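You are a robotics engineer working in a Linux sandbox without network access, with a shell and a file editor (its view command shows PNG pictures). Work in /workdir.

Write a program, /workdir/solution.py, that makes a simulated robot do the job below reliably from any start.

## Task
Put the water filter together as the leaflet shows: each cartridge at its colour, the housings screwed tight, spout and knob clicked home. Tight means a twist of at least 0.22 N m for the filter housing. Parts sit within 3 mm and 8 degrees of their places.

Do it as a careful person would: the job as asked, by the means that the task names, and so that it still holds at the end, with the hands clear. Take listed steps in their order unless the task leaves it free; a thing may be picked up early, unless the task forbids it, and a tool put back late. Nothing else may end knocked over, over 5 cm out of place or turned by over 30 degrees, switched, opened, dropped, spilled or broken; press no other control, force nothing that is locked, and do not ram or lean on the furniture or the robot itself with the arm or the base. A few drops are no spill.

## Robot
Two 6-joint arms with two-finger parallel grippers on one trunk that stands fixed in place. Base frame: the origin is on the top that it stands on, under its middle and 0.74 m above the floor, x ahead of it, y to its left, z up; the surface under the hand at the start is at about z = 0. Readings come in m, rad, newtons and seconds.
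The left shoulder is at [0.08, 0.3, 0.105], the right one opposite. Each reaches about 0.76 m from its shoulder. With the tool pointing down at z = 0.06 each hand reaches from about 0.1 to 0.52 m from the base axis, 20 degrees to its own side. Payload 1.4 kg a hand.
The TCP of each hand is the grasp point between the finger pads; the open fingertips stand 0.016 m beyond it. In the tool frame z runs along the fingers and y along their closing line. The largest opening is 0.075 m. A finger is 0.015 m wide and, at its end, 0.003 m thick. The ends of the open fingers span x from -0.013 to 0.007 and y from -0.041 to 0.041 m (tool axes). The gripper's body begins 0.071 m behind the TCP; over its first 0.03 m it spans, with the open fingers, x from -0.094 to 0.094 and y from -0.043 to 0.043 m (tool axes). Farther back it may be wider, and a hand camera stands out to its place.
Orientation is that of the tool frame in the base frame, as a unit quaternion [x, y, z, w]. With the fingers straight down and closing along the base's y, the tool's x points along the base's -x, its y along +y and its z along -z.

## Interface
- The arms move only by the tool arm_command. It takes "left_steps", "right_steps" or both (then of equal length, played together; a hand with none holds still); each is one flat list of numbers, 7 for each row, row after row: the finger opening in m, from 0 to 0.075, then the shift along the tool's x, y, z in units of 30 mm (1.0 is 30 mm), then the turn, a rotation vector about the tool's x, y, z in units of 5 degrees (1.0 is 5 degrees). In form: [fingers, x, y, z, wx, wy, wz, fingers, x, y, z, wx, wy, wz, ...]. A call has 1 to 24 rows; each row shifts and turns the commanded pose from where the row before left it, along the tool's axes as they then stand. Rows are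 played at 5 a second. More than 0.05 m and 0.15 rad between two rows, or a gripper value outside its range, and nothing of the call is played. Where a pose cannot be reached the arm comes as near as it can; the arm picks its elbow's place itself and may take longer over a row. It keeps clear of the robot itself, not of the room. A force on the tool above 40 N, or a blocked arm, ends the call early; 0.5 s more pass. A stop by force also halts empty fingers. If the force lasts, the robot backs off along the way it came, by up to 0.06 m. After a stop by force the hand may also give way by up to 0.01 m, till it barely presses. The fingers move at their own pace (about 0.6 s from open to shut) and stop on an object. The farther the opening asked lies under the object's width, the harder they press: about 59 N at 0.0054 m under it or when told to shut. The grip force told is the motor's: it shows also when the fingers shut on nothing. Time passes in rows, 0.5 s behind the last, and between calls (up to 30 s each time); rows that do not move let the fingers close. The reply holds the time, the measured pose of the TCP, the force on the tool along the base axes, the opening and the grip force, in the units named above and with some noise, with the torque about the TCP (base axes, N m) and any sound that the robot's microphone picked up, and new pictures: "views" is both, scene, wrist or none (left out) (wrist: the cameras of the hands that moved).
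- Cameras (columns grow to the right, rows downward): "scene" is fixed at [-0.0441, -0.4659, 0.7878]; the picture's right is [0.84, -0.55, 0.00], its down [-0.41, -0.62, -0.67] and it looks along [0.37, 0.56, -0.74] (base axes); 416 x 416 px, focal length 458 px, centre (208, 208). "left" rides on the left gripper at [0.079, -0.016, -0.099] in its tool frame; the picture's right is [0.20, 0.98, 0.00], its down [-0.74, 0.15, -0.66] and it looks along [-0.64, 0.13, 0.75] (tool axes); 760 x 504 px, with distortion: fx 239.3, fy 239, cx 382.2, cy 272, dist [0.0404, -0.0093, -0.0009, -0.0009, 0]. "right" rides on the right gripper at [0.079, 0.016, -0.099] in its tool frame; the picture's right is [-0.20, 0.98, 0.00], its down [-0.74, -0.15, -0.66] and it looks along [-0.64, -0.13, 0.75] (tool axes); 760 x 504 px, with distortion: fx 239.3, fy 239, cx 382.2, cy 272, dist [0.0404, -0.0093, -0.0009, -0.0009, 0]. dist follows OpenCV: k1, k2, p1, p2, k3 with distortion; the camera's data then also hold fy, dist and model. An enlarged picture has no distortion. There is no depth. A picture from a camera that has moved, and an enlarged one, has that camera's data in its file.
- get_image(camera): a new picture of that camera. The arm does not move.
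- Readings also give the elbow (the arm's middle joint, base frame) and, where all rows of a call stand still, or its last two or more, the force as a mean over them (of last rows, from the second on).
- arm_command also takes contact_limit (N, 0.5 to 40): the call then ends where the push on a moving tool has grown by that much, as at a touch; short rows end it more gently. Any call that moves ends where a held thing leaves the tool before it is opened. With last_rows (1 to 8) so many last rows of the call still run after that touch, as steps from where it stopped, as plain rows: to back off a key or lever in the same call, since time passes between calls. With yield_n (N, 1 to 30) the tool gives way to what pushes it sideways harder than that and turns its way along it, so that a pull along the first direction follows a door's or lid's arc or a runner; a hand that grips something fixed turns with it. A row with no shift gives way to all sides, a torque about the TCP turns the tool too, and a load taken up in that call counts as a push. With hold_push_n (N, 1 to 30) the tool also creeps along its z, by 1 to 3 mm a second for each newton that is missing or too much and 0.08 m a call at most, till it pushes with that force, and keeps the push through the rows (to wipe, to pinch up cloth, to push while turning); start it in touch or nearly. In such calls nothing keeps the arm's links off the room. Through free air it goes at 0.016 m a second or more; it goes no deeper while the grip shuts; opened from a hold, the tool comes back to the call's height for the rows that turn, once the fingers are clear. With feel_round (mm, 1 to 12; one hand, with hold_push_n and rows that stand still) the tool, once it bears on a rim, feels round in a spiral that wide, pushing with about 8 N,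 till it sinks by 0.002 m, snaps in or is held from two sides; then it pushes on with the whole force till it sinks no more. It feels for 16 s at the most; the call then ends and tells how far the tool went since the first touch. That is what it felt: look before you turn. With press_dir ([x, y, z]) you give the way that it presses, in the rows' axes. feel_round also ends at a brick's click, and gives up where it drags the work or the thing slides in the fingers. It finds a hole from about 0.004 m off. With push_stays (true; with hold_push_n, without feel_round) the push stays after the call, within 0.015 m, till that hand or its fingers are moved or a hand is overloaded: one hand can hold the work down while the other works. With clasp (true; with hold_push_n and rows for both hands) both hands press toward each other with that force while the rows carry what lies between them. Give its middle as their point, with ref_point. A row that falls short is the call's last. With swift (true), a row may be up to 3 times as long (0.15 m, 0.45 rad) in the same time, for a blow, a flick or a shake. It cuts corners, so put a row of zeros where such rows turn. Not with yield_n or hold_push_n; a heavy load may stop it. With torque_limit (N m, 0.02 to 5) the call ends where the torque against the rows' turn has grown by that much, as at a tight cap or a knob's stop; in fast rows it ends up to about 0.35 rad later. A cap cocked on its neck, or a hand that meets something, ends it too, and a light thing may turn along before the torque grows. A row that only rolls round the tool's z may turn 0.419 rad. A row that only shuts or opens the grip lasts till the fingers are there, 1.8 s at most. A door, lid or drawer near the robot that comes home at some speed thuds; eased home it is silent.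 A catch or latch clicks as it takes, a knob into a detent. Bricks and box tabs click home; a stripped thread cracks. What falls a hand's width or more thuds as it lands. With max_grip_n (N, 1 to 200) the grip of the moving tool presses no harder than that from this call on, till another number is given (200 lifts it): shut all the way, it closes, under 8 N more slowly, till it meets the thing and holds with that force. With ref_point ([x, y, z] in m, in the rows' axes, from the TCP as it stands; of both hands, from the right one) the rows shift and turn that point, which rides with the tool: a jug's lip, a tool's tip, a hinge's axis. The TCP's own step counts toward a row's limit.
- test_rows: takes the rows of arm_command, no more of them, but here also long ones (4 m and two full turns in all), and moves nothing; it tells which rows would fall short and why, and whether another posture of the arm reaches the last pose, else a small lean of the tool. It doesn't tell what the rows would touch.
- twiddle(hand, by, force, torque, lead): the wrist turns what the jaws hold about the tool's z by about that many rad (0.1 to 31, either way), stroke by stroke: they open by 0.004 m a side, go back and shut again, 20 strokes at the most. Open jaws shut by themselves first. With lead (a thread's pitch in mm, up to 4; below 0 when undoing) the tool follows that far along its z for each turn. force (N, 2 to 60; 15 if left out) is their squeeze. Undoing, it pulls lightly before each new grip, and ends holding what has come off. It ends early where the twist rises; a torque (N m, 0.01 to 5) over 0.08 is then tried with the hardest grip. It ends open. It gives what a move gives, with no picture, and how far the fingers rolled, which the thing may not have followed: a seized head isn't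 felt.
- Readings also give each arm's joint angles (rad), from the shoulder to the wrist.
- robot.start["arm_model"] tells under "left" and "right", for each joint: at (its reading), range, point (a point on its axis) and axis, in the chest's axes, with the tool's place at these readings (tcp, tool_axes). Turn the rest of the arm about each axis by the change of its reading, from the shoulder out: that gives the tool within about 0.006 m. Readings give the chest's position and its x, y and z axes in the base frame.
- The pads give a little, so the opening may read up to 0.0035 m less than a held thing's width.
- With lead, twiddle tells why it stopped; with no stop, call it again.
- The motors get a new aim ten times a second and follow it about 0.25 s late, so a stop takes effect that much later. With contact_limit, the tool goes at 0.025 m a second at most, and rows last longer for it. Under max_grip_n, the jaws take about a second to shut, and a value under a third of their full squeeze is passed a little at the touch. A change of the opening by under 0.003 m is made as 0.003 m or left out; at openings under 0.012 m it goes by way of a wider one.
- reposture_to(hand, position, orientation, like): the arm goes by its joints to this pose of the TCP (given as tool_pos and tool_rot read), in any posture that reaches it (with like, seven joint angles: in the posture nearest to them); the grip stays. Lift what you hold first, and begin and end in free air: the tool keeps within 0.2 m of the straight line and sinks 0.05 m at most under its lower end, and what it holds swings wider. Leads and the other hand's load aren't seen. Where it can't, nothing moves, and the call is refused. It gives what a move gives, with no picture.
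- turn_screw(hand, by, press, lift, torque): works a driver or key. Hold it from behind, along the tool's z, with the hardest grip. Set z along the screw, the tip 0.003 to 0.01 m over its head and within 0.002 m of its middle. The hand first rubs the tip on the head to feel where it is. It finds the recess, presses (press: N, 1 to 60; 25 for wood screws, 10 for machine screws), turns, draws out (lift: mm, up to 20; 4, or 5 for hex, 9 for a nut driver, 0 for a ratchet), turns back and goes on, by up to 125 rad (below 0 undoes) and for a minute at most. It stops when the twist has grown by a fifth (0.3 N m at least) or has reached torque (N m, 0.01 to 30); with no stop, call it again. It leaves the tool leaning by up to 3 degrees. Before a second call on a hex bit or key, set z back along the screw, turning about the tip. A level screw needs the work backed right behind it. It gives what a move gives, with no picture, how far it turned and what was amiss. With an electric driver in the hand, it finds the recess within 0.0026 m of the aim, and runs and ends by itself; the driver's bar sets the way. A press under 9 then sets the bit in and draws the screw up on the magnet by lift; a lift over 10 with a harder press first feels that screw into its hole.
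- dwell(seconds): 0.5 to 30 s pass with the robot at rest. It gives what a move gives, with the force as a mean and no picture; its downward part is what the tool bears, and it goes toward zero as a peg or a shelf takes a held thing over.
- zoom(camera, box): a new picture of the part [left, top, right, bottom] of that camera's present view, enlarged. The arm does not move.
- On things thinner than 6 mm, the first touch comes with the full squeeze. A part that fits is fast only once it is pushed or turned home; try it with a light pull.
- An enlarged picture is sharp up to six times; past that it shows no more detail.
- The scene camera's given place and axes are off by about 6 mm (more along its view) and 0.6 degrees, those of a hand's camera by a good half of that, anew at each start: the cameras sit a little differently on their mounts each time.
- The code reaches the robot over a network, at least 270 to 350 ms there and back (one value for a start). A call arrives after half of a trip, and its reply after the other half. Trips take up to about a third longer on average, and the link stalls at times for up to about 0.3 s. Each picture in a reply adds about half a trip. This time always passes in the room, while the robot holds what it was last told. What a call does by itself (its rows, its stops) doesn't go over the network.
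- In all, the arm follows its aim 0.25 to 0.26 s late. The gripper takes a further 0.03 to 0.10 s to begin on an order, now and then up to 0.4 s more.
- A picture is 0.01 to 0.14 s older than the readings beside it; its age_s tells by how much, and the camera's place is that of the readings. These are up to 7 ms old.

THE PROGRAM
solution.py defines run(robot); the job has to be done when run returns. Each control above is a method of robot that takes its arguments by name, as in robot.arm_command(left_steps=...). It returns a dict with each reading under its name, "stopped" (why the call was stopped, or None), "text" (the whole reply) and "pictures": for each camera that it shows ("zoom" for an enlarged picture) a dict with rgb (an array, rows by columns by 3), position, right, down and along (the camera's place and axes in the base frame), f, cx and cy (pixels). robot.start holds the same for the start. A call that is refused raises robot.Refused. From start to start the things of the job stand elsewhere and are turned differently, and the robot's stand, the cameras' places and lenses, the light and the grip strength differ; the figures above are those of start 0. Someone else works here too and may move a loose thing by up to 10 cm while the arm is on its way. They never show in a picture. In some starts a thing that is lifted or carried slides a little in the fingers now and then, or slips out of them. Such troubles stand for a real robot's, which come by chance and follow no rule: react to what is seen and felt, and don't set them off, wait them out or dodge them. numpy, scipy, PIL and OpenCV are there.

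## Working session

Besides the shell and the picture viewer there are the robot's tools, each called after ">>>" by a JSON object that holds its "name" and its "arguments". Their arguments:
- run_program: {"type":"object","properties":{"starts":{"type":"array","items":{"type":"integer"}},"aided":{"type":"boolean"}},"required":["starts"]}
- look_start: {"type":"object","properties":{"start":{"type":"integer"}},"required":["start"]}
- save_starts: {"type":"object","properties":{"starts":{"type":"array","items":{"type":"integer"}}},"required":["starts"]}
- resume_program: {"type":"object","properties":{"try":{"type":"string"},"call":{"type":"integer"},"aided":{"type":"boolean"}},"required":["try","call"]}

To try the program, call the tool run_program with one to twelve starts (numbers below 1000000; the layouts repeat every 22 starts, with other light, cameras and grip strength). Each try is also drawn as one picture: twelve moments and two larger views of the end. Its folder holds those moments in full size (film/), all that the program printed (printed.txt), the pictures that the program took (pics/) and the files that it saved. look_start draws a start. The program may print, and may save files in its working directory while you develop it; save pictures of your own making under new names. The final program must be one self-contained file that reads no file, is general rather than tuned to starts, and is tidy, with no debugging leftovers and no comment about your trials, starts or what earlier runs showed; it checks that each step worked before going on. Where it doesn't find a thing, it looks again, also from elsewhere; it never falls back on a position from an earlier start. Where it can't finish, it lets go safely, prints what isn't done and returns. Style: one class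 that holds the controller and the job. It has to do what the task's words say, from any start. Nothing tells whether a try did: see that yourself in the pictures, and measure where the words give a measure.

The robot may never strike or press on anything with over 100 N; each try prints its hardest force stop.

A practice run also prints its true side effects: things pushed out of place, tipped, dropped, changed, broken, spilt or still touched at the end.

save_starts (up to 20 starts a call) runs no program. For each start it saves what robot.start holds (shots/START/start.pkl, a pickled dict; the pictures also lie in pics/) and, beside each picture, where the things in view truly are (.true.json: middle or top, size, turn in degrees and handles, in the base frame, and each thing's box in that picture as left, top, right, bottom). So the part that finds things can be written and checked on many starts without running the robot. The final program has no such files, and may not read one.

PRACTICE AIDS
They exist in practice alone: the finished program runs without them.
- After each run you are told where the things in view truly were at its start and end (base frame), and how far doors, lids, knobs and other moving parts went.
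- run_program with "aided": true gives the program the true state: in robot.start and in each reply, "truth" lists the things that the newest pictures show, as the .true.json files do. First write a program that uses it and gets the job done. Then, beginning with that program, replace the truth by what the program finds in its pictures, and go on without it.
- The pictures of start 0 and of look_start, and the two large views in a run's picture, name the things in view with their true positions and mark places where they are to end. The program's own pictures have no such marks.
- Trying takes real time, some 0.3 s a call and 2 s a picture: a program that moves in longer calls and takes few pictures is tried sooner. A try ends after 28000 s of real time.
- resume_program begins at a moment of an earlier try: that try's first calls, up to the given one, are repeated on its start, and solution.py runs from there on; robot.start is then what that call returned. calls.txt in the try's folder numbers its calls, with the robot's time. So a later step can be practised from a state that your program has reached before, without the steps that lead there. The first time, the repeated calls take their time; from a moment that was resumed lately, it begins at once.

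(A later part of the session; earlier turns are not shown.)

```bash
cd /workdir/dev; cat > kin.py <<'E'
import numpy as np, math
from scipy.spatial.transform import Rotation as Rot
np.set_printoptions(precision=4,suppress=True,linewidth=170)
X,Y,Z=np.eye(3)
def rot(v):
    return Rot.from_rotvec(v).as_matrix()
def rx(a): c,s=math.cos(a),math.sin(a); return np.array([[1,0,0],[0,c,-s],[0,s,c]])
def ry(a): c,s=math.cos(a),math.sin(a); return np.array([[c,0,s],[0,1,0],[-s,0,c]])
def rz(a): c,s=math.cos(a),math.sin(a); return np.array([[c,-s,0],[s,c,0],[0,0,1]])
SIDE={'left':1,'right':-1}
TOOL0=np.array([[0,0,1.],[0,1,0],[-1,0,0]])
LO=np.array([-2.58,-1.5359,0.0349-math.pi/2,-1.5359,-1.5359,-2.0595])
HI=np.array([2.58,2.0595,3.0543-math.pi/2,1.5359,1.5359,2.0595])
def angles(h,q):
    s=SIDE[h]
    return np.array([-s*q[0],q[1],q[3]-math.pi/2,q[4],s*(q[5]-math.pi/2),-s*q[6]])
def chain(h,t):
    R=rz(t[0]);P=[np.array([0.06,0.3*SIDE[h],0.105])];A=[Z]
    P.append(P[-1]+R@[0.02,0,0]);A.append(R[:,1]);R=R@ry(t[1])
    P.append(P[-1]+R@[0,0,0.264]);A.append(R[:,1]);R=R@ry(t[2])
    P.append(P[-1]+R@[0.245,0,0.06]);A.append(R[:,1]);R=R@ry(t[3])
    P.append(P[-1]+R@[0.074,0,0]);A.append(R[:,2]);R=R@rz(t[4])
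    P.append(P[-1]);A.append(R[:,0]);R=R@rx(t[5])
    return P[-1]+R@[0.1663,0,-0.044],R@TOOL0,np.array(P),np.array(A)
def fk(h,t): return chain(h,t)[:2]
L1=0.264;L2=math.hypot(.245,.06);B2=math.atan2(.06,.245)
def ik(h,p,R):
    """angles and margin to the limits (rad, negative when out of reach)"""
    w=p-0.1663*R[:,2]-0.044*R[:,0]-[0.06,0.3*SIDE[h],0.105]
    t1=math.atan2(w[1],w[0]);M=rz(-t1)@R@TOOL0.T
    pitch=math.atan2(-M[2,0],M[0,0])
    if pitch<-math.pi/2: pitch+=2*math.pi
    t5=math.asin(max(-1,min(1,M[1,0])));t6=math.atan2(-M[1,2],M[1,1])
    r=math.hypot(w[0],w[1])-0.02-0.074*math.cos(pitch);z=w[2]+0.074*math.sin(pitch)
    d=math.hypot(r,z)
    if d>L1+L2-1e-4: return None,(L1+L2-d)*5-0.1
    el=math.atan2(z,r)
    a=math.acos(max(-1,min(1,(L1*L1+d*d-L2*L2)/(2*L1*d))));b=math.acos(max(-1,min(1,(L2*L2+d*d-L1*L1)/(2*L2*d))))
    t2=math.pi/2-(el+a); t23=B2-(el-b)
    t=np.array([t1,t2,t23-t2,pitch-t23,t5,t6])
    return t,min((t-LO).min(),(HI-t).min(),(a+b)*0.5-0.1)
DOWN=np.array([[-1.,0,0],[0,1,0],[0,0,-1]])
def grip_rot(yaw,tilt=0.):
    """tool down, camera side toward -heading; tilt leans the fingertips toward the heading"""
    return rz(yaw)@ry(-tilt)@DOWN
E
python3 - <<'E'
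from kin import *
import pickle
for s in (0,9,5,16):
  d=pickle.load(open(f'../shots/{s}/start.pkl','rb'))
  for h in SIDE:
    t=angles(h,d['arm_model'][h]['at']);p,R=fk(h,t)
    print(p-d[h+'_tool_pos'],Rot.from_matrix(R.T@Rot.from_quat(d[h+'_tool_rot']).as_matrix()).as_rotvec(),t,ik(h,p,R)[0]-t,p)
for roll in (0,60,90,110):
  print('roll',roll)
  for tilt in (0,5,10,20,30,45,60,90):
    row=[]
    for r in (0.15,0.2,0.25,0.3,0.35,0.4,0.45,0.5,0.55,0.6,0.65):
        R=ry(-math.radians(tilt))@rz(math.radians(roll))@DOWN
        zs=[z for z in np.arange(0,0.5,0.005) if ik('left',np.array([0.06+r,0.3,z]),R)[1]>0.0]
        row.append('%3d-%3d'%(min(zs)*1000,max(zs)*1000) if zs else '   -   ')
    print('%3d'%tilt,*row)
E
```

```text
[-0.0001  0.      0.0001] [-0.0004  0.0004  0.0005] [-0.0091  0.4327 -0.2569  1.4006 -0.0065 -0.0096] [-0. -0.  0.  0.  0. -0.] [0.397  0.2954 0.1209]
[ 0.0002  0.0001 -0.0001] [0.0015 0.0011 0.0004] [ 0.0078  0.4442 -0.2852  1.4306  0.0077  0.0054] [ 0. -0.  0. -0. -0.  0.] [ 0.3963 -0.2958  0.1244]
[-0.     -0.0002 -0.0003] [ 0.0004 -0.0007 -0.0002] [0.843  0.0735 0.1593 1.3448 0.0082 0.8391] [ 0. -0.  0. -0.  0. -0.] [0.2079 0.5172 0.1303]
[-0.0001  0.0001 -0.0001] [-0.0015  0.0009 -0.0001] [ 0.0077  0.4433 -0.2841  1.4306  0.0066  0.0117] [-0.  0.  0. -0.  0. -0.] [ 0.3961 -0.2958  0.1245]
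[-0.     -0.     -0.0001] [-0.0002 -0.0004  0.0006] [-0.0086  0.4315 -0.2573  1.405  -0.0063 -0.0091] [ 0. -0. -0.  0.  0.  0.] [0.3961 0.2957 0.1215]
[ 0.0002 -0.      0.0001] [0.0004 0.0005 0.0004] [ 0.0089  0.4424 -0.2833  1.431   0.0086  0.0105] [-0.  0. -0.  0. -0. -0.] [ 0.3958 -0.2951  0.1246]
[-0.      0.0001 -0.    ] [-0.0003  0.0002  0.0002] [-0.0082  0.4323 -0.2548  1.401  -0.0084 -0.0084] [ 0. -0. -0.  0.  0.  0.] [0.3965 0.2955 0.1206]
[ 0.0001 -0.0002 -0.0001] [ 0.0005  0.0005 -0.0007] [ 0.0087  0.4437 -0.2843  1.4289  0.0066  0.0094] [-0. -0.  0.  0.  0. -0.] [ 0.3965 -0.2955  0.1243]
roll 0
  0   0-165   0-175   0-175   0-165   0-145   0-110   0- 50    -       -       -       -   
  5   0-180   0-195   0-195   0-190   0-170   0-140   0- 90    -       -       -       -   
 10   0-195   0-210   0-215   0-210   0-195   0-170   0-125   0- 35    -       -       -   
 20   0-225   0-245   0-255   0-255   0-250   0-225   0-190   0-130   0- 20    -       -   
 30   0-265   0-290   0-300   0-305   0-300   0-280   0-250   0-195   0-125   0-  0    -   
 45   0-330   0-360   0-370   0-375   0-370   0-355   0-325   0-285   0-235   0-165   0- 50
 60 100-410  35-435  20-445   0-445   0-435   0-420   0-395   0-365   0-325   0-275   0-205
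 90    -    220-495 150-495 140-495  85-495  75-495  55-495  20-495   0-485   0-445   0-395
roll 60
  0   0-160   0-175   0-180   0-170   0-155   0-125   0- 80    -       -       -       -   
  5   0-175   0-190   0-200   0-195   0-180   0-155   0-115   0- 40    -       -       -   
 10   0-190   0-210   0-220   0-220   0-210   0-185   0-150   0- 90    -       -       -   
 20   0-220   0-245   0-260   0-265   0-260   0-245   0-215   0-165   0- 75    -       -   
 30   0-255   0-290   0-305   0-315   0-310   0-300   0-275   0-230   0-165   0- 65    -   
 45   0-310   0-360   0-380   0-390   0-390   0-375   0-350   0-315   0-265   0-200   0-105
 60  25-305  50-440  40-460   0-465   0-460   0-440   0-420   0-390   0-355   0-305   0-235
 90    -    215-495 170-495 160-495 105-495  95-495  75-495  40-495   0-495   0-465   0-415
roll 90
  0   0-155   0-170   0-175   0-175   0-165   0-140   0-100   0- 35    -       -       -   
  5   0-165   0-190   0-200   0-200   0-190   0-170   0-140   0- 80    -       -       -   
 10   0-180   0-205   0-220   0-225   0-215   0-200   0-170   0-125   0- 20    -       -   
 20   0-215   0-245   0-265   0-270   0-270   0-260   0-235   0-195   0-125    -       -   
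 30   0-245   0-290   0-315   0-325   0-325   0-315   0-295   0-260   0-200   0-120    -   
 45  10-275  15-365   0-390   0-405   0-405   0-395   0-375   0-340   0-295   0-240   0-155
 60  35-200  65-445  65-475  20-485   0-480   0-465   0-445   0-415   0-380   0-335   0-270
 90   0-115 230-495 190-495 180-495 125-495 120-495  95-495  65-495   5-495   0-485   0-435
roll 110
  0   0-145   0-165   0-175   0-175   0-170   0-150   0-115   0- 60    -       -       -   
  5   0-160   0-185   0-195   0-200   0-195   0-180   0-150   0-105   0-  0    -       -   
 10   0-175   0-205   0-220   0-225   0-220   0-210   0-185   0-145   0- 65    -       -   
 20   0-205   0-245   0-265   0-275   0-275   0-270   0-250   0-215   0-155   0- 50    -   
 30   0-235   0-290   0-315   0-330   0-330   0-325   0-310   0-280   0-225   0-150   0- 25
 45  20-245  30-365  10-400   0-415   0-415   0-410   0-390   0-360   0-320   0-265   0-190
 60  45-135  75-450  80-485  45-495   0-495   0-480   0-460   0-435   0-400   0-355   0-295
 90   0-130 250-495 205-495 195-495 145-495 135-495 115-495  80-495  20-495   0-495   0-450
```

```bash
cd /workdir; cat > solution.py <<'E'
import sys,time; sys.path.insert(0,'/workdir/dev')
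from kin import *
def run(robot):
    def show(tag,r):
        print(tag,r['time'],r['left_tool_pos'],Rot.from_matrix(DOWN.T@Rot.from_quat(r['left_tool_rot']).as_matrix()).as_rotvec(degrees=True).round(2),r['left_force'],r['left_ft_torque'],r['left_opening'],r['stopped'],round(time.time()-t0,1))
    t0=time.time()
    show('start',robot.start)
    def go(tag,rows,**k):
        r=robot.arm_command(left_steps=[float(x) for row in rows for x in row],**k); show(tag,r); return r
    z=[0.075,0,0,0,0,0,0]
    r=go('zero',[z]); print(r['text'])
    for i in range(3): go('zero',[z])
    for k in range(3):
        go('up30',[[0.075,0,0,-1,0,0,0]]); go('zero',[z,z,z])
        go('dn30',[[0.075,0,0,1,0,0,0]]); go('zero',[z,z,z])
    for k in range(10): go('x1mm',[[0.075,1/30,0,0,0,0,0]])
    for k in range(10): go('-x1mm',[[0.075,-1/30,0,0,0,0,0]])
    for k in range(10): go('y1mm',[[0.075,0,1/30,0,0,0,0]])
    for k in range(10): go('-y1mm',[[0.075,0,-1/30,0,0,0,0]])
    for k in range(10): go('z1mm',[[0.075,0,0,1/30,0,0,0]])
    for k in range(10): go('-z1mm',[[0.075,0,0,-1/30,0,0,0]])
    r=go('up100',[[0.075,0,0,-1,0,0,0]]*4); print(r['text'])
    go('dn30',[[0.075,0,0,1,0,0,0]]);go('dn30',[[0.075,0,0,1,0,0,0]]);go('dn30',[[0.075,0,0,1,0,0,0]]);go('dn30',[[0.075,0,0,1,0,0,0]])
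    r=robot.test_rows(left_steps=[0.075,0,0,-1,0,0,0]*4); print(r)
    r=robot.dwell(seconds=3); show('dwell',r)
    r=robot.get_image(camera='left'); print(r.keys(), r['text'])
    r=go('pic',[z],views='both'); print(r['pictures'].keys())
E
```

```text
(no output)
```

>>> {"name": "run_program", "arguments": {"starts": [8]}}

```text
start 8: the program ran to its end; ended at 93 s after 85 calls; force stops 0; side effects: none; picture: runs/004_start8/film.png
truly, at the start (base frame, m): housing seal middle [0.415, 0.29, 0.021], turned -90.0 degrees; sediment cartridge middle [0.216, 0.329, 0.055], turned 89.0 degrees; housing seal middle [0.415, 0.198, 0.021], turned -90.0 degrees; carbon cartridge middle [0.342, 0.396, 0.055], turned 93.0 degrees; housing seal middle [0.415, 0.106, 0.021], turned -90.0 degrees; ceramic cartridge middle [0.219, 0.428, 0.055], turned 101.0 degrees; filter housing middle [0.245, -0.13, 0.066], turned -90.0 degrees; filter housing middle [0.245, -0.22, 0.066], turned -90.0 degrees; filter housing middle [0.34, -0.175, 0.066], turned -90.0 degrees; filter spout middle [0.43, -0.098, 0.087], turned -90.0 degrees; flow knob middle [0.501, 0.069, 0.021], turned 6.0 degrees; grey filter board middle [0.355, 0.095, 0.014], turned -90.0 degrees; water filter base middle [0.28, 0.095, 0.046], turned -90.0 degrees; leaflet middle [0.643, 0.167, 0.133], turned -87.0 degrees
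truly, at the end (base frame, m): housing seal middle [0.415, 0.29, 0.021], turned -90.0 degrees; sediment cartridge middle [0.216, 0.329, 0.055], turned 89.0 degrees; housing seal middle [0.415, 0.198, 0.021], turned -90.0 degrees; carbon cartridge middle [0.342, 0.396, 0.055], turned 93.0 degrees; housing seal middle [0.415, 0.106, 0.021], turned -90.0 degrees; ceramic cartridge middle [0.219, 0.428, 0.055], turned 101.0 degrees; filter housing middle [0.245, -0.13, 0.066], turned -90.0 degrees; filter housing middle [0.245, -0.22, 0.066], turned -90.0 degrees; filter housing middle [0.34, -0.175, 0.066], turned -90.0 degrees; filter spout middle [0.43, -0.098, 0.087], turned -90.0 degrees; flow knob middle [0.501, 0.069, 0.021], turned 6.0 degrees; grey filter board middle [0.355, 0.095, 0.014], turned -90.0 degrees; water filter base middle [0.28, 0.095, 0.046], turned -90.0 degrees; leaflet middle [0.643, 0.167, 0.133], turned -87.0 degrees
5 None 38.2
-z1mm 76.0 [0.3964, 0.2965, 0.1144] [0.34 0.23 0.  ] [-4.7, 0.3, -3.4] [0.01, -0.07, -0.04] 0.075 None 38.6
-z1mm 77.1 [0.3964, 0.2969, 0.1155] [0.34 0.23 0.  ] [-2.5, 0.9, -2.1] [0.01, -0.06, 0.0] 0.075 None 39.2
-z1mm 78.1 [0.3958, 0.2967, 0.1165] [0.34 0.34 0.  ] [-2.7, 0.1, -1.4] [-0.02, -0.03, -0.05] 0.075 None 39.7
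-z1mm 79.1 [0.3965, 0.297, 0.1181] [0.34 0.11 0.  ] [-2.9, 0.0, -1.4] [0.0, -0.02, -0.02] 0.075 None 40.2
-z1mm 80.2 [0.3965, 0.297, 0.1195] [0.34 0.11 0.  ] [-3.1, 1.3, -2.3] [-0.02, -0.04, -0.02] 0.075 None 40.8
-z1mm 81.2 [0.3963, 0.2967, 0.1206] [0.34 0.11 0.  ] [-2.9, 0.9, -1.8] [-0.02, -0.01, 0.0] 0.075 None 41.2
up100 82.4 [0.3961, 0.2963, 0.1542] [ 0.46 -0.34  0.  ] [-4.4, 0.5, -2.0] [0.0, -0.03, -0.02] 0.075 None 41.8
time: 82.4
left_tool_pos: [0.3961, 0.2963, 0.1542]
left_tool_rot: [0.0, 1.0, -0.004, 0.003]
left_force: [-4.4, 0.5, -2.0]
left_ft_torque: [0.0, -0.03, -0.02]
left_opening: 0.075
left_finger_force: 0.0
left_joint angles: [0.007, 0.436, 0.0, 1.173, 1.527, 1.564, 0.007]
left_elbow: [0.192, 0.2991, 0.3441]
left hand out of reach, approached as far as the arm can: row 2 (row 2: joint 4 at its end (1 is at the shoulder); short by 0.029 m and 0.0 rad)
right_tool_pos: [0.3971, -0.2953, 0.1242]
right_tool_rot: [0.0, 1.0, 0.003, -0.008]
right_force: [-0.2, 0.7, -0.4]
right_ft_torque: [-0.01, -0.03, -0.03]
right_opening: 0.075
right_finger_force: 0.2
right_joint angles: [0.009, 0.443, 0.0, 1.286, 1.426, 1.564, 0.009]
right_elbow: [0.1928, -0.2991, 0.3429]
left joints allow a turn about the tool's z of: [2.094, -2.094]
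chest position: [-0.0, 0.0, 0.105]
chest axes: [[1.0, 0.0, 0.0], [0.0, 1.0, 0.0], [0.0, 0.0, 1.0]]
dn30 83.5 [0.3979, 0.2958, 0.1245] [0.46 0.23 0.  ] [3.9, 0.2, 2.0] [-0.02, 0.09, -0.05] 0.075 None 42.2
dn30 84.5 [0.3983, 0.2956, 0.0933] [0.46 0.34 0.  ] [4.6, 0.5, 0.8] [-0.04, 0.05, 0.01] 0.075 None 42.7
dn30 85.5 [0.4, 0.2958, 0.068] [ 0.34 -0.46  0.  ] [1.4, 1.2, 1.9] [0.0, 0.05, -0.04] 0.075 None 43.4
dn30 86.5 [0.3993, 0.2955, 0.0382] [ 0.34 -0.46  0.  ] [1.0, 0.4, 1.1] [0.01, 0.08, -0.02] 0.075 None 43.8
{'stopped': None, 'text': 'every row is in reach', 'every row is in reach': '', 'pictures': {}}
dwell 90.7 [0.3991, 0.2954, 0.038] [ 0.46 -0.23  0.  ] [0.8, -0.6, 1.7] [-0.01, 0.05, -0.05] 0.075 None 45.5
dict_keys(['stopped', 'text', 'taken', 'pictures']) taken
pic 92.2 [0.399, 0.2954, 0.0379] [ 0.46 -0.23  0.  ] [-0.4, 0.3, 1.2] [0.03, 0.08, -0.03] 0.075 None 47.9
dict_keys(['scene', 'left'])
```

```bash
cd /workdir; cat $(ls -d runs/* | tail -1)/printed.txt
```

```text
start 0.0 [0.3973, 0.2959, 0.1211] [0.46 0.23 0.  ] [0.6, 0.6, -0.5] [0.0, -0.01, 0.0] 0.075 None 0.0
zero 0.9 [0.3973, 0.2957, 0.1211] [0.46 0.23 0.  ] [-0.2, 0.7, -0.3] [0.0, 0.0, -0.01] 0.075 None 0.6
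time: 0.9
left_tool_pos: [0.3973, 0.2957, 0.1211]
left_tool_rot: [0.0, 1.0, -0.004, -0.002]
left_force: [-0.2, 0.7, -0.3]
left_mean force: [0.09, 0.08, 0.19]
left_ft_torque: [0.0, 0.0, -0.01]
left_opening: 0.075
left_finger_force: 0.1
left_joint angles: [0.009, 0.431, 0.0, 1.314, 1.4, 1.564, 0.009]
left_elbow: [0.1902, 0.2989, 0.345]
right_tool_pos: [0.397, -0.2952, 0.1242]
right_tool_rot: [0.0, 1.0, 0.003, -0.008]
right_force: [-0.1, -0.2, -0.1]
right_mean force: [-0.02, -0.07, -0.02]
right_ft_torque: [0.0, -0.03, -0.05]
right_opening: 0.075
right_finger_force: 0.0
right_joint angles: [0.009, 0.443, 0.0, 1.286, 1.426, 1.564, 0.009]
right_elbow: [0.1928, -0.2991, 0.3429]
left joints allow a turn about the tool's z of: [2.094, -2.094]
chest position: [-0.0, 0.0, 0.105]
chest axes: [[1.0, 0.0, 0.0], [0.0, 1.0, 0.0], [0.0, 0.0, 1.0]]
zero 1.9 [0.3973, 0.2957, 0.1211] [0.46 0.23 0.  ] [0.8, 0.9, -0.6] [0.01, -0.01, 0.03] 0.075 None 1.1
zero 3.0 [0.3973, 0.2957, 0.1211] [0.46 0.23 0.  ] [0.7, 0.3, -0.6] [0.0, 0.04, 0.0] 0.075 None 1.6
zero 4.0 [0.3973, 0.2957, 0.1211] [0.46 0.23 0.  ] [-0.3, 0.4, -0.3] [-0.01, -0.02, 0.01] 0.075 None 2.1
up30 5.0 [0.3971, 0.2963, 0.153] [ 0.34 -0.34 -0.11] [-6.4, -1.2, -2.4] [0.0, -0.07, 0.03] 0.075 None 2.8
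zero 6.5 [0.3972, 0.2962, 0.1531] [ 0.34 -0.34 -0.11] [-4.4, -0.4, -2.0] [0.0, -0.03, 0.02] 0.075 None 3.8
dn30 7.6 [0.3978, 0.2962, 0.1215] [ 0.34  0.34 -0.11] [3.4, -0.5, 2.2] [0.0, 0.09, 0.01] 0.075 None 4.3
zero 9.0 [0.397, 0.2955, 0.1204] [0.34 0.69 0.  ] [3.4, -0.7, 1.8] [-0.02, 0.01, 0.0] 0.075 None 5.0
up30 10.1 [0.3964, 0.2956, 0.1509] [ 0.46 -0.11  0.  ] [-2.8, 0.1, -1.4] [-0.02, -0.09, -0.02] 0.075 None 5.5
zero 11.5 [0.3965, 0.2959, 0.151] [ 0.46 -0.23  0.  ] [-3.8, -0.1, -1.8] [0.0, -0.05, 0.0] 0.075 None 6.3
dn30 12.5 [0.3969, 0.2954, 0.1205] [0.34 0.57 0.  ] [4.4, -0.5, 2.0] [0.0, 0.04, -0.04] 0.075 None 6.8
zero 14.0 [0.3966, 0.2958, 0.1203] [0.34 0.69 0.  ] [4.0, 0.0, 2.1] [0.0, 0.05, 0.02] 0.075 None 7.5
up30 15.0 [0.3954, 0.2955, 0.1508] [0.46 0.   0.  ] [-3.2, 0.0, -2.0] [0.01, -0.07, -0.02] 0.075 None 8.0
zero 16.4 [0.3955, 0.2956, 0.1508] [0.46 0.   0.  ] [-1.9, 0.4, -2.3] [0.03, -0.07, -0.01] 0.075 None 8.6
dn30 17.7 [0.397, 0.296, 0.1197] [0.34 0.57 0.  ] [5.8, 0.8, 2.2] [0.05, 0.08, 0.04] 0.075 None 9.5
zero 19.1 [0.3968, 0.2961, 0.1195] [ 0.34  0.69 -0.11] [4.0, 0.7, 1.8] [0.0, 0.02, -0.02] 0.075 None 10.2
x1mm 20.2 [0.3957, 0.2964, 0.1187] [ 0.46  0.92 -0.11] [4.7, -0.5, 0.0] [-0.03, -0.01, 0.04] 0.075 None 10.7
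x1mm 21.2 [0.3952, 0.2962, 0.1183] [ 0.46  0.92 -0.11] [3.5, -0.5, 2.2] [-0.03, 0.03, -0.03] 0.075 None 11.1
x1mm 22.2 [0.3951, 0.2962, 0.119] [ 0.46  0.8  -0.11] [3.8, -0.6, 1.4] [0.01, 0.04, 0.03] 0.075 None 11.7
x1mm 23.3 [0.3931, 0.2961, 0.1187] [ 0.46  0.92 -0.11] [4.3, 0.4, 1.7] [-0.01, 0.05, 0.05] 0.075 None 12.5
x1mm 24.3 [0.3929, 0.2962, 0.1192] [ 0.46  0.92 -0.11] [3.5, -0.6, 1.2] [-0.03, 0.02, 0.02] 0.075 None 13.0
x1mm 25.3 [0.3916, 0.2954, 0.1191] [0.46 0.92 0.  ] [3.7, -0.5, 1.4] [0.01, 0.05, -0.04] 0.075 None 13.5
x1mm 26.6 [0.3897, 0.2958, 0.1185] [0.46 1.03 0.  ] [-0.1, -0.1, -1.1] [0.02, 0.01, 0.01] 0.075 None 14.0
x1mm 27.6 [0.3897, 0.2961, 0.1194] [0.46 0.8  0.  ] [4.5, 0.5, 1.0] [0.0, -0.02, 0.02] 0.075 None 14.4
x1mm 28.6 [0.3888, 0.296, 0.1193] [0.46 0.92 0.  ] [3.4, 0.3, 1.2] [-0.04, 0.03, 0.0] 0.075 None 15.1
x1mm 29.6 [0.3876, 0.2957, 0.1189] [0.46 0.92 0.  ] [4.5, -0.9, 2.8] [0.05, 0.03, 0.01] 0.075 None 15.6
-x1mm 30.7 [0.3876, 0.2957, 0.1188] [0.46 0.92 0.  ] [3.8, -0.6, 0.7] [-0.02, 0.05, 0.02] 0.075 None 16.0
-x1mm 31.7 [0.3875, 0.296, 0.1188] [0.46 0.92 0.  ] [0.5, 0.6, 0.5] [-0.03, 0.02, -0.02] 0.075 None 16.5
-x1mm 32.7 [0.3875, 0.2954, 0.1187] [0.34 0.92 0.11] [-1.4, 0.5, -0.5] [-0.01, 0.04, -0.04] 0.075 None 16.9
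-x1mm 33.8 [0.3878, 0.2959, 0.119] [0.34 0.92 0.  ] [-4.9, -0.1, -2.3] [-0.01, -0.01, 0.01] 0.075 None 17.5
-x1mm 34.8 [0.3893, 0.2955, 0.1203] [0.46 0.57 0.  ] [-1.5, 0.1, -2.0] [0.0, -0.01, 0.02] 0.075 None 18.0
-x1mm 35.8 [0.3911, 0.2958, 0.1219] [0.34 0.11 0.  ] [-3.7, 0.4, -1.8] [0.02, 0.0, 0.02] 0.075 None 18.5
-x1mm 36.9 [0.3925, 0.2951, 0.1225] [0.34 0.   0.11] [-6.1, 0.9, -3.8] [-0.02, -0.03, -0.02] 0.075 None 18.9
-x1mm 37.9 [0.3935, 0.2956, 0.1217] [0.34 0.   0.  ] [-4.3, 0.9, -1.0] [-0.02, 0.02, -0.02] 0.075 None 19.3
-x1mm 38.9 [0.3952, 0.2961, 0.1215] [ 0.46 -0.11  0.  ] [-4.3, -0.3, -2.2] [-0.01, -0.01, 0.03] 0.075 None 20.1
-x1mm 39.9 [0.3969, 0.2956, 0.1222] [ 0.46 -0.23  0.  ] [-4.0, -0.3, -1.0] [0.0, -0.02, 0.01] 0.075 None 20.5
y1mm 41.0 [0.397, 0.296, 0.1222] [ 0.46 -0.23 -0.11] [-4.0, -0.4, -1.7] [0.01, -0.03, 0.03] 0.075 None 21.0
y1mm 42.0 [0.3972, 0.2965, 0.1221] [ 0.46 -0.23 -0.11] [-2.5, 0.1, -1.1] [-0.03, 0.01, 0.03] 0.075 None 21.5
y1mm 43.0 [0.3967, 0.2975, 0.1221] [ 0.46 -0.23 -0.11] [-2.1, 0.4, -2.9] [-0.03, -0.04, 0.01] 0.075 None 22.0
y1mm 44.1 [0.3967, 0.299, 0.1223] [ 0.46 -0.23 -0.11] [-4.0, 0.1, -1.5] [0.0, -0.05, 0.03] 0.075 None 22.7
y1mm 45.1 [0.397, 0.2997, 0.1221] [ 0.46 -0.23 -0.11] [-2.3, -0.8, -1.0] [-0.03, -0.05, 0.04] 0.075 None 23.2
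y1mm 46.1 [0.3971, 0.3005, 0.1222] [ 0.46 -0.23 -0.11] [-3.6, -1.6, -0.3] [-0.02, -0.06, 0.01] 0.075 None 23.6
y1mm 47.1 [0.397, 0.3012, 0.1224] [ 0.46 -0.23 -0.11] [-2.4, -1.2, -1.4] [0.02, -0.03, 0.05] 0.075 None 24.1
y1mm 48.2 [0.3971, 0.3028, 0.122] [ 0.46 -0.23 -0.11] [-3.1, -1.0, -2.0] [-0.03, -0.03, 0.03] 0.075 None 24.6
y1mm 49.2 [0.3973, 0.3033, 0.1221] [ 0.46 -0.23 -0.11] [-2.2, -0.9, -1.4] [0.02, -0.03, -0.02] 0.075 None 25.2
y1mm 50.3 [0.3972, 0.3046, 0.122] [ 0.46 -0.23 -0.11] [-4.1, -0.3, -2.0] [-0.02, 0.0, 0.04] 0.075 None 25.7
-y1mm 51.3 [0.3973, 0.3044, 0.122] [ 0.46 -0.23 -0.11] [-3.7, -0.3, -1.9] [-0.01, -0.03, 0.04] 0.075 None 26.2
-y1mm 52.3 [0.3974, 0.3034, 0.1219] [ 0.46 -0.23  0.11] [-4.6, 0.2, -2.4] [0.0, -0.01, 0.01] 0.075 None 26.7
-y1mm 53.3 [0.3972, 0.3034, 0.1221] [ 0.46 -0.23  0.  ] [-0.7, -0.7, -1.4] [-0.01, -0.01, -0.03] 0.075 None 27.1
-y1mm 54.4 [0.3972, 0.3029, 0.122] [ 0.46 -0.23  0.11] [-3.3, 0.5, -1.1] [-0.01, -0.02, -0.02] 0.075 None 27.8
-y1mm 55.4 [0.3974, 0.302, 0.1223] [ 0.46 -0.23  0.  ] [-2.2, -0.1, -1.4] [0.01, -0.02, 0.0] 0.075 None 28.4
-y1mm 56.4 [0.3974, 0.3014, 0.1221] [ 0.46 -0.23  0.  ] [-3.8, 0.5, -0.6] [0.01, -0.03, 0.02] 0.075 None 28.9
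-y1mm 57.5 [0.3971, 0.3008, 0.1223] [ 0.46 -0.23  0.  ] [-2.4, 0.7, -0.9] [0.01, -0.04, -0.02] 0.075 None 29.5
-y1mm 58.5 [0.3972, 0.2997, 0.1222] [ 0.46 -0.23  0.  ] [-2.6, 0.2, -0.8] [0.0, -0.02, -0.05] 0.075 None 29.9
-y1mm 59.5 [0.3974, 0.2988, 0.1222] [ 0.46 -0.23  0.  ] [-2.4, -0.4, -0.3] [-0.01, -0.01, -0.05] 0.075 None 30.7
-y1mm 60.6 [0.3973, 0.2982, 0.122] [ 0.46 -0.23  0.  ] [-2.0, -0.2, -0.2] [0.02, 0.0, -0.02] 0.075 None 31.2
z1mm 61.6 [0.3977, 0.2975, 0.1222] [ 0.46 -0.23  0.  ] [-1.4, 1.6, -0.1] [0.04, 0.01, -0.04] 0.075 None 31.7
z1mm 62.6 [0.3978, 0.2974, 0.1222] [ 0.46 -0.34  0.  ] [3.4, 1.3, 1.6] [-0.02, 0.02, -0.06] 0.075 None 32.2
z1mm 63.7 [0.3979, 0.2976, 0.1218] [ 0.46 -0.34  0.  ] [0.2, 0.1, 2.1] [0.02, 0.0, 0.0] 0.075 None 32.7
z1mm 64.7 [0.3978, 0.297, 0.1218] [ 0.46 -0.34  0.  ] [0.5, -0.1, 1.2] [0.01, 0.03, -0.04] 0.075 None 33.4
z1mm 65.7 [0.3972, 0.2971, 0.1197] [ 0.46 -0.11  0.  ] [0.8, 0.6, 0.8] [-0.01, 0.01, -0.04] 0.075 None 33.9
z1mm 66.7 [0.3972, 0.2973, 0.1187] [ 0.46 -0.11  0.  ] [1.7, 1.0, 2.0] [-0.02, 0.05, -0.01] 0.075 None 34.3
z1mm 67.8 [0.3967, 0.297, 0.1172] [0.46 0.   0.  ] [1.0, -0.2, 1.1] [0.01, 0.06, -0.03] 0.075 None 34.8
z1mm 68.8 [0.3972, 0.297, 0.1165] [0.46 0.   0.  ] [0.5, 0.3, 1.5] [0.03, 0.03, -0.04] 0.075 None 35.2
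z1mm 69.8 [0.3968, 0.2968, 0.1149] [0.34 0.11 0.  ] [-0.5, 0.1, 0.3] [-0.04, 0.08, -0.01] 0.075 None 35.8
z1mm 70.9 [0.3975, 0.2972, 0.1143] [ 0.34 -0.11  0.  ] [0.7, 0.1, 0.7] [0.01, 0.01, -0.03] 0.075 None 36.3
-z1mm 71.9 [0.3974, 0.2971, 0.1143] [ 0.34 -0.11  0.  ] [0.6, 0.5, 1.2] [-0.02, 0.02, -0.01] 0.075 None 36.7
-z1mm 72.9 [0.3972, 0.2971, 0.1143] [0.34 0.   0.  ] [0.3, -0.5, 0.0] [0.02, 0.01, 0.01] 0.075 None 37.2
-z1mm 74.0 [0.3971, 0.297, 0.1143] [0.34 0.   0.  ] [-0.7, -0.6, 0.4] [0.0, 0.01, 0.01] 0.075 None 37.6
-z1mm 75.0 [0.3969, 0.2969, 0.1144] [0.34 0.   0.  ] [-1.1, 0.5, -0.8] [-0.01, -0.04, -0.02] 0.075 None 38.2
-z1mm 76.0 [0.3964, 0.2965, 0.1144] [0.34 0.23 0.  ] [-4.7, 0.3, -3.4] [0.01, -0.07, -0.04] 0.075 None 38.6
-z1mm 77.1 [0.3964, 0.2969, 0.1155] [0.34 0.23 0.  ] [-2.5, 0.9, -2.1] [0.01, -0.06, 0.0] 0.075 None 39.2
-z1mm 78.1 [0.3958, 0.2967, 0.1165] [0.34 0.34 0.  ] [-2.7, 0.1, -1.4] [-0.02, -0.03, -0.05] 0.075 None 39.7
-z1mm 79.1 [0.3965, 0.297, 0.1181] [0.34 0.11 0.  ] [-2.9, 0.0, -1.4] [0.0, -0.02, -0.02] 0.075 None 40.2
-z1mm 80.2 [0.3965, 0.297, 0.1195] [0.34 0.11 0.  ] [-3.1, 1.3, -2.3] [-0.02, -0.04, -0.02] 0.075 None 40.8
-z1mm 81.2 [0.3963, 0.2967, 0.1206] [0.34 0.11 0.  ] [-2.9, 0.9, -1.8] [-0.02, -0.01, 0.0] 0.075 None 41.2
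up100 82.4 [0.3961, 0.2963, 0.1542] [ 0.46 -0.34  0.  ] [-4.4, 0.5, -2.0] [0.0, -0.03, -0.02] 0.075 None 41.8
time: 82.4
left_tool_pos: [0.3961, 0.2963, 0.1542]
left_tool_rot: [0.0, 1.0, -0.004, 0.003]
left_force: [-4.4, 0.5, -2.0]
left_ft_torque: [0.0, -0.03, -0.02]
left_opening: 0.075
left_finger_force: 0.0
left_joint angles: [0.007, 0.436, 0.0, 1.173, 1.527, 1.564, 0.007]
left_elbow: [0.192, 0.2991, 0.3441]
left hand out of reach, approached as far as the arm can: row 2 (row 2: joint 4 at its end (1 is at the shoulder); short by 0.029 m and 0.0 rad)
right_tool_pos: [0.3971, -0.2953, 0.1242]
right_tool_rot: [0.0, 1.0, 0.003, -0.008]
right_force: [-0.2, 0.7, -0.4]
right_ft_torque: [-0.01, -0.03, -0.03]
right_opening: 0.075
right_finger_force: 0.2
right_joint angles: [0.009, 0.443, 0.0, 1.286, 1.426, 1.564, 0.009]
right_elbow: [0.1928, -0.2991, 0.3429]
left joints allow a turn about the tool's z of: [2.094, -2.094]
chest position: [-0.0, 0.0, 0.105]
chest axes: [[1.0, 0.0, 0.0], [0.0, 1.0, 0.0], [0.0, 0.0, 1.0]]
dn30 83.5 [0.3979, 0.2958, 0.1245] [0.46 0.23 0.  ] [3.9, 0.2, 2.0] [-0.02, 0.09, -0.05] 0.075 None 42.2
dn30 84.5 [0.3983, 0.2956, 0.0933] [0.46 0.34 0.  ] [4.6, 0.5, 0.8] [-0.04, 0.05, 0.01] 0.075 None 42.7
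dn30 85.5 [0.4, 0.2958, 0.068] [ 0.34 -0.46  0.  ] [1.4, 1.2, 1.9] [0.0, 0.05, -0.04] 0.075 None 43.4
dn30 86.5 [0.3993, 0.2955, 0.0382] [ 0.34 -0.46  0.  ] [1.0, 0.4, 1.1] [0.01, 0.08, -0.02] 0.075 None 43.8
{'stopped': None, 'text': 'every row is in reach', 'every row is in reach': '', 'pictures': {}}
dwell 90.7 [0.3991, 0.2954, 0.038] [ 0.46 -0.23  0.  ] [0.8, -0.6, 1.7] [-0.01, 0.05, -0.05] 0.075 None 45.5
dict_keys(['stopped', 'text', 'taken', 'pictures']) taken
pic 92.2 [0.399, 0.2954, 0.0379] [ 0.46 -0.23  0.  ] [-0.4, 0.3, 1.2] [0.03, 0.08, -0.03] 0.075 None 47.9
dict_keys(['scene', 'left'])
```

```bash
cd /workdir/dev; cat > dv.py <<'E'
import pickle,time,zlib
from kin import *
class Log:
    """records every call and reply"""
    def __init__(s,robot,path='log.pkl'):
        s._r=robot;s._f=open(path,'wb');s.start=robot.start;s.Refused=robot.Refused;s._put('start',{},robot.start)
    def _put(s,n,k,r):
        pickle.dump((n,k,r),s._f);s._f.flush()
    def __getattr__(s,n):
        f=getattr(s._r,n)
        def call(**k):
            try: r=f(**k)
            except s.Refused as e:
                s._put(n,k,{'refused':str(e)});raise
            s._put(n,k,r);return r
        return call
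def load(path):
    out=[]
    with open(path,'rb') as f:
        while True:
            try: out.append(pickle.load(f))
            except EOFError: return out
class Mover:
    def __init__(s,robot):
        s.r=robot;s.last=robot.start;s.open={h:robot.start[h+'_opening'] for h in SIDE}
    def t(s,h): return angles(h,s.last[h+'_joint angles'])
    def pose(s,h): return fk(h,s.t(h))
    def rows(s,h,poses,p0,R0):
        out=[]
        for p,R in poses:
            out.append([s.open[h],*(R0.T@(p-p0)/0.03),*(Rot.from_matrix(R0.T@R).as_rotvec()/math.radians(5))]);p0,R0=p,R
        return out
    def jpath(s,h,t1):
        t0=s.t(h);n=1
        while True:
            ps=[fk(h,t0+(t1-t0)*i/n) for i in range(n+1)]
            if all(np.linalg.norm(a[0]-b[0])<0.04 and Rot.from_matrix(a[1].T@b[1]).magnitude()<0.13 for a,b in zip(ps,ps[1:])): return ps
            n+=1
    def go(s,goals,views='none',settle=2):
        rows={}
        for h,t1 in goals.items():
            ps=s.jpath(h,t1);rows[h]=s.rows(h,ps[1:],*ps[0])
        n=max(len(r) for r in rows.values())+settle
        for h in rows: rows[h]+=[[s.open[h],0,0,0,0,0,0]]*(n-len(rows[h]))
        for i in range(0,n,24):
            k={h+'_steps':[float(x) for r in rows[h][i:i+24] for x in r] for h in rows}
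            s.last=s.r.arm_command(views=views if i+24>=n else 'none',**k)
            if s.last['stopped'] or 'reach' in s.last['text']: print('!!',s.last['stopped'],[l for l in s.last['text'].split('\n') if 'reach' in l])
        return s.last
CAM={'left':np.array([0.079,-0.016,-0.099]),'right':np.array([0.079,0.016,-0.099])}
E
cd ..; cat > solution.py <<'E'
import sys,time; sys.path.insert(0,'/workdir/dev')
from dv import *
def run(robot):
    robot=Log(robot);m=Mover(robot)
    T={t['name']:t for t in robot.start['truth']}
    b=np.array(T['water filter base']['centre'])
    rng=np.random.default_rng(int(robot.start['pictures']['scene']['f']*10))
    def park(h):
        return np.array([SIDE[h]*0.6,-0.2,0.0,1.2,0,0])
    def safe(h,t0,t1):
        for u in np.linspace(0,1,12):
            p,R=fk(h,t0+(t1-t0)*u)
            for q in (p+R@[0,0.04,0.016],p+R@[0,-0.04,0.016],p+R@[0.09,0,-0.099]):
                if q[2]<(0.11 if abs(q[1]-b[1])<0.12 else 0.185 if q[1]<b[1] else 0.125): return False
                if q[0]>b[0]+0.22 or (abs(q[1])<0.15 and q[0]<0.1): return False
        return True
    up={h:m.t(h)+[0,-0.3,0.0,-0.1,0,0] for h in SIDE}
    m.go(up); m.go({h:park(h) for h in SIDE},views='both')
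    sc=robot.start['pictures']['scene']
    for dy in (-0.11,0,0.11):
        d=b+[0,dy,0]-sc['position'];u=208+sc['f']*d@sc['right']/(d@sc['along']);v=208+sc['f']*d@sc['down']/(d@sc['along'])
        robot.zoom(camera='scene',box=[int(u-42),int(v-42),int(u+42),int(v+42)])
    for h in SIDE:
        n=0;tries=0
        while n<22 and tries<200000:
            tries+=1
            p=b+[rng.uniform(-0.15,0.1),rng.uniform(-0.35,0.3),rng.uniform(0.08,0.25)]
            az=math.atan2(p[1]-0.3*SIDE[h],p[0]-0.06)
            R=rz(az)@ry(-rng.uniform(-0.3,0.9))@rx(rng.uniform(-0.5,0.5))@rz(rng.uniform(-1.9,1.9))@DOWN
            t,mg=ik(h,p,R)
            if mg<0.05: continue
            c=p+R@CAM[h]
            pc=robot.start['pictures'][h];R0=Rot.from_quat(robot.start[h+'_tool_rot']).as_matrix()
            C=R@R0.T@np.array([pc['right'],pc['down'],pc['along']]).T
            ok=True
            for q in ([-0.05,0.15,0],[-0.05,-0.1,0],[0.03,0.13,0],[0.03,-0.12,0]):
                d=C.T@(b+q-c)
                if d[2]<0.05 or abs(d[0]/d[2])>1.4 or not -1.0<d[1]/d[2]<0.0: ok=False
            if not ok or not safe(h,m.t(h),t): continue
            m.go({h:t},views='wrist');n+=1
        print(h,n,tries)
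        t=m.t(h);m.go({h:np.array([t[0],-0.2,-0.2,1.0,0,0])});m.go({h:park(h)})
E
```

```text
(no output)
```

>>> {"name": "run_program", "arguments": {"starts": [8,1,7], "aided": true}}

```text
start 8: the program ran to its end; ended at 179 s after 50 calls; force stops 0; side effects: none; picture: runs/005_start8/film.png
truly, at the start (base frame, m): housing seal middle [0.415, 0.29, 0.021], turned -90.0 degrees; sediment cartridge middle [0.216, 0.329, 0.055], turned 89.0 degrees; housing seal middle [0.415, 0.198, 0.021], turned -90.0 degrees; carbon cartridge middle [0.342, 0.396, 0.055], turned 93.0 degrees; housing seal middle [0.415, 0.106, 0.021], turned -90.0 degrees; ceramic cartridge middle [0.219, 0.428, 0.055], turned 101.0 degrees; filter housing middle [0.245, -0.13, 0.066], turned -90.0 degrees; filter housing middle [0.245, -0.22, 0.066], turned -90.0 degrees; filter housing middle [0.34, -0.175, 0.066], turned -90.0 degrees; filter spout middle [0.43, -0.098, 0.087], turned -90.0 degrees; flow knob middle [0.501, 0.069, 0.021], turned 6.0 degrees; grey filter board middle [0.355, 0.095, 0.014], turned -90.0 degrees; water filter base middle [0.28, 0.095, 0.046], turned -90.0 degrees; leaflet middle [0.643, 0.167, 0.133], turned -87.0 degrees
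truly, at the end (base frame, m): housing seal middle [0.415, 0.29, 0.021], turned -90.0 degrees; sediment cartridge middle [0.216, 0.329, 0.055], turned 89.0 degrees; housing seal middle [0.415, 0.198, 0.021], turned -90.0 degrees; carbon cartridge middle [0.342, 0.396, 0.055], turned 93.0 degrees; housing seal middle [0.415, 0.106, 0.021], turned -90.0 degrees; ceramic cartridge middle [0.219, 0.428, 0.055], turned 101.0 degrees; filter housing middle [0.245, -0.13, 0.066], turned -90.0 degrees; filter housing middle [0.245, -0.22, 0.066], turned -90.0 degrees; filter housing middle [0.34, -0.175, 0.066], turned -90.0 degrees; filter spout middle [0.43, -0.098, 0.087], turned -90.0 degrees; flow knob middle [0.501, 0.069, 0.021], turned 6.0 degrees; water filter base middle [0.28, 0.095, 0.046], turned -90.0 degrees; grey filter board middle [0.355, 0.095, 0.014], turned -90.0 degrees
left 19 200000
right 22 950

start 1: the program ran to its end; ended at 148 s after 54 calls; force stops 0; side effects: none; picture: runs/005_start1/film.png
truly, at the start (base frame, m): housing seal middle [0.415, 0.24, 0.021], turned -90.0 degrees; sediment cartridge middle [0.254, 0.248, 0.055], turned 47.0 degrees; housing seal middle [0.415, 0.148, 0.021], turned -90.0 degrees; carbon cartridge middle [0.301, 0.327, 0.055], turned -11.0 degrees; housing seal middle [0.415, 0.056, 0.021], turned -90.0 degrees; ceramic cartridge middle [0.223, 0.36, 0.055], turned 135.0 degrees; filter housing middle [0.221, -0.169, 0.037], turned 86.0 degrees; filter housing middle [0.217, -0.306, 0.037], turned 172.0 degrees; filter housing middle [0.413, -0.269, 0.037], turned 91.0 degrees; filter spout middle [0.43, -0.148, 0.087], turned -90.0 degrees; flow knob middle [0.473, -0.101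, 0.021], turned 45.0 degrees; grey filter board middle [0.355, 0.045, 0.014], turned -90.0 degrees; water filter base middle [0.28, 0.045, 0.046], turned -90.0 degrees; leaflet middle [0.639, 0.047, 0.133], turned -92.0 degrees
truly, at the end (base frame, m): housing seal middle [0.415, 0.24, 0.021], turned -90.0 degrees; sediment cartridge middle [0.254, 0.248, 0.055], turned 47.0 degrees; housing seal middle [0.415, 0.148, 0.021], turned -90.0 degrees; carbon cartridge middle [0.301, 0.327, 0.055], turned -11.0 degrees; housing seal middle [0.415, 0.056, 0.021], turned -90.0 degrees; ceramic cartridge middle [0.223, 0.36, 0.055], turned 135.0 degrees; filter housing middle [0.221, -0.169, 0.037], turned 86.0 degrees; filter housing middle [0.217, -0.306, 0.037], turned 172.0 degrees; filter housing middle [0.413, -0.269, 0.037], turned 91.0 degrees; filter spout middle [0.43, -0.148, 0.087], turned -90.0 degrees; flow knob middle [0.473, -0.101, 0.021], turned 45.0 degrees
!! None ["left hand out of reach, approached as far as the arm can: row 7 (row 7: the arm would meet the robot's body; short by 0.002 m and 0.087 rad)"]
left 22 1342
right 22 1562

start 7: the program ran to its end; ended at 155 s after 53 calls; force stops 0; side effects: none; picture: runs/005_start7/film.png
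truly, at the start (base frame, m): housing seal middle [0.415, 0.34, 0.021], turned -90.0 degrees; sediment cartridge middle [0.305, 0.391, 0.055], turned 65.0 degrees; housing seal middle [0.415, 0.248, 0.021], turned -90.0 degrees; carbon cartridge middle [0.367, 0.42, 0.055], turned -81.0 degrees; housing seal middle [0.415, 0.156, 0.021], turned -90.0 degrees; ceramic cartridge middle [0.23, 0.481, 0.055], turned -56.0 degrees; filter housing middle [0.245, -0.08, 0.066], turned -90.0 degrees; filter housing middle [0.29, -0.222, 0.036], turned -28.0 degrees; filter housing middle [0.325, -0.108, 0.037], turned -164.0 degrees; filter spout middle [0.43, -0.048, 0.087], turned -90.0 degrees; flow knob middle [0.451, 0.085, 0.021], turned -22.0 degrees; water filter base middle [0.28, 0.145, 0.046], turned -90.0 degrees; grey filter board middle [0.355, 0.145, 0.014], turned -90.0 degrees
truly, at the end (base frame, m): housing seal middle [0.415, 0.34, 0.021], turned -90.0 degrees; sediment cartridge middle [0.305, 0.391, 0.055], turned 65.0 degrees; housing seal middle [0.415, 0.248, 0.021], turned -90.0 degrees; carbon cartridge middle [0.367, 0.42, 0.055], turned -81.0 degrees; housing seal middle [0.415, 0.156, 0.021], turned -90.0 degrees; ceramic cartridge middle [0.23, 0.481, 0.055], turned -56.0 degrees; filter housing middle [0.245, -0.08, 0.066], turned -90.0 degrees; filter housing middle [0.29, -0.222, 0.036], turned -28.0 degrees; filter housing middle [0.325, -0.108, 0.037], turned -164.0 degrees; filter spout middle [0.43, -0.048, 0.087], turned -90.0 degrees; flow knob middle [0.451, 0.085, 0.021], turned -22.0 degrees; water filter base middle [0.28, 0.145, 0.046], turned -90.0 degrees; grey filter board middle [0.355, 0.145, 0.014], turned -90.0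 degrees
!! None ["left hand out of reach, approached as far as the arm can: row 2 (row 2: the arm would meet the robot's body; short by 0.005 m and 0.052 rad)"]
left 22 2121
right 22 766
```

```bash
cd /workdir/dev; cat > mont.py <<'E'
import cv2,numpy as np
def mont(ims,cols,path='/workdir/pics/m.png',w=None,rgb=True):
    ims=[np.ascontiguousarray(i) for i in ims]
    if w: ims=[cv2.resize(i,(w,int(round(i.shape[0]*w/i.shape[1]))),interpolation=cv2.INTER_AREA if w<i.shape[1] else cv2.INTER_CUBIC) for i in ims]
    H=max(i.shape[0] for i in ims);W=max(i.shape[1] for i in ims)
    rows=(len(ims)+cols-1)//cols
    o=np.zeros((rows*H,cols*W,3),np.uint8)
    for k,i in enumerate(ims):
        if i.ndim==2: i=np.dstack([i]*3)
        o[k//cols*H:k//cols*H+i.shape[0],k%cols*W:k%cols*W+i.shape[1]]=i
    cv2.imwrite(path,o[...,::-1] if rgb else o)
E
python3 - <<'E'
from dv import *;from mont import *
L=load('../runs/005_start8/log.pkl')
ims=[p['rgb'] for n,k,r in L for c,p in r.get('pictures',{}).items() if c in SIDE]
mont(ims[2:10]+ims[-4:],3,w=560)
E
```

```text
(no output)
```

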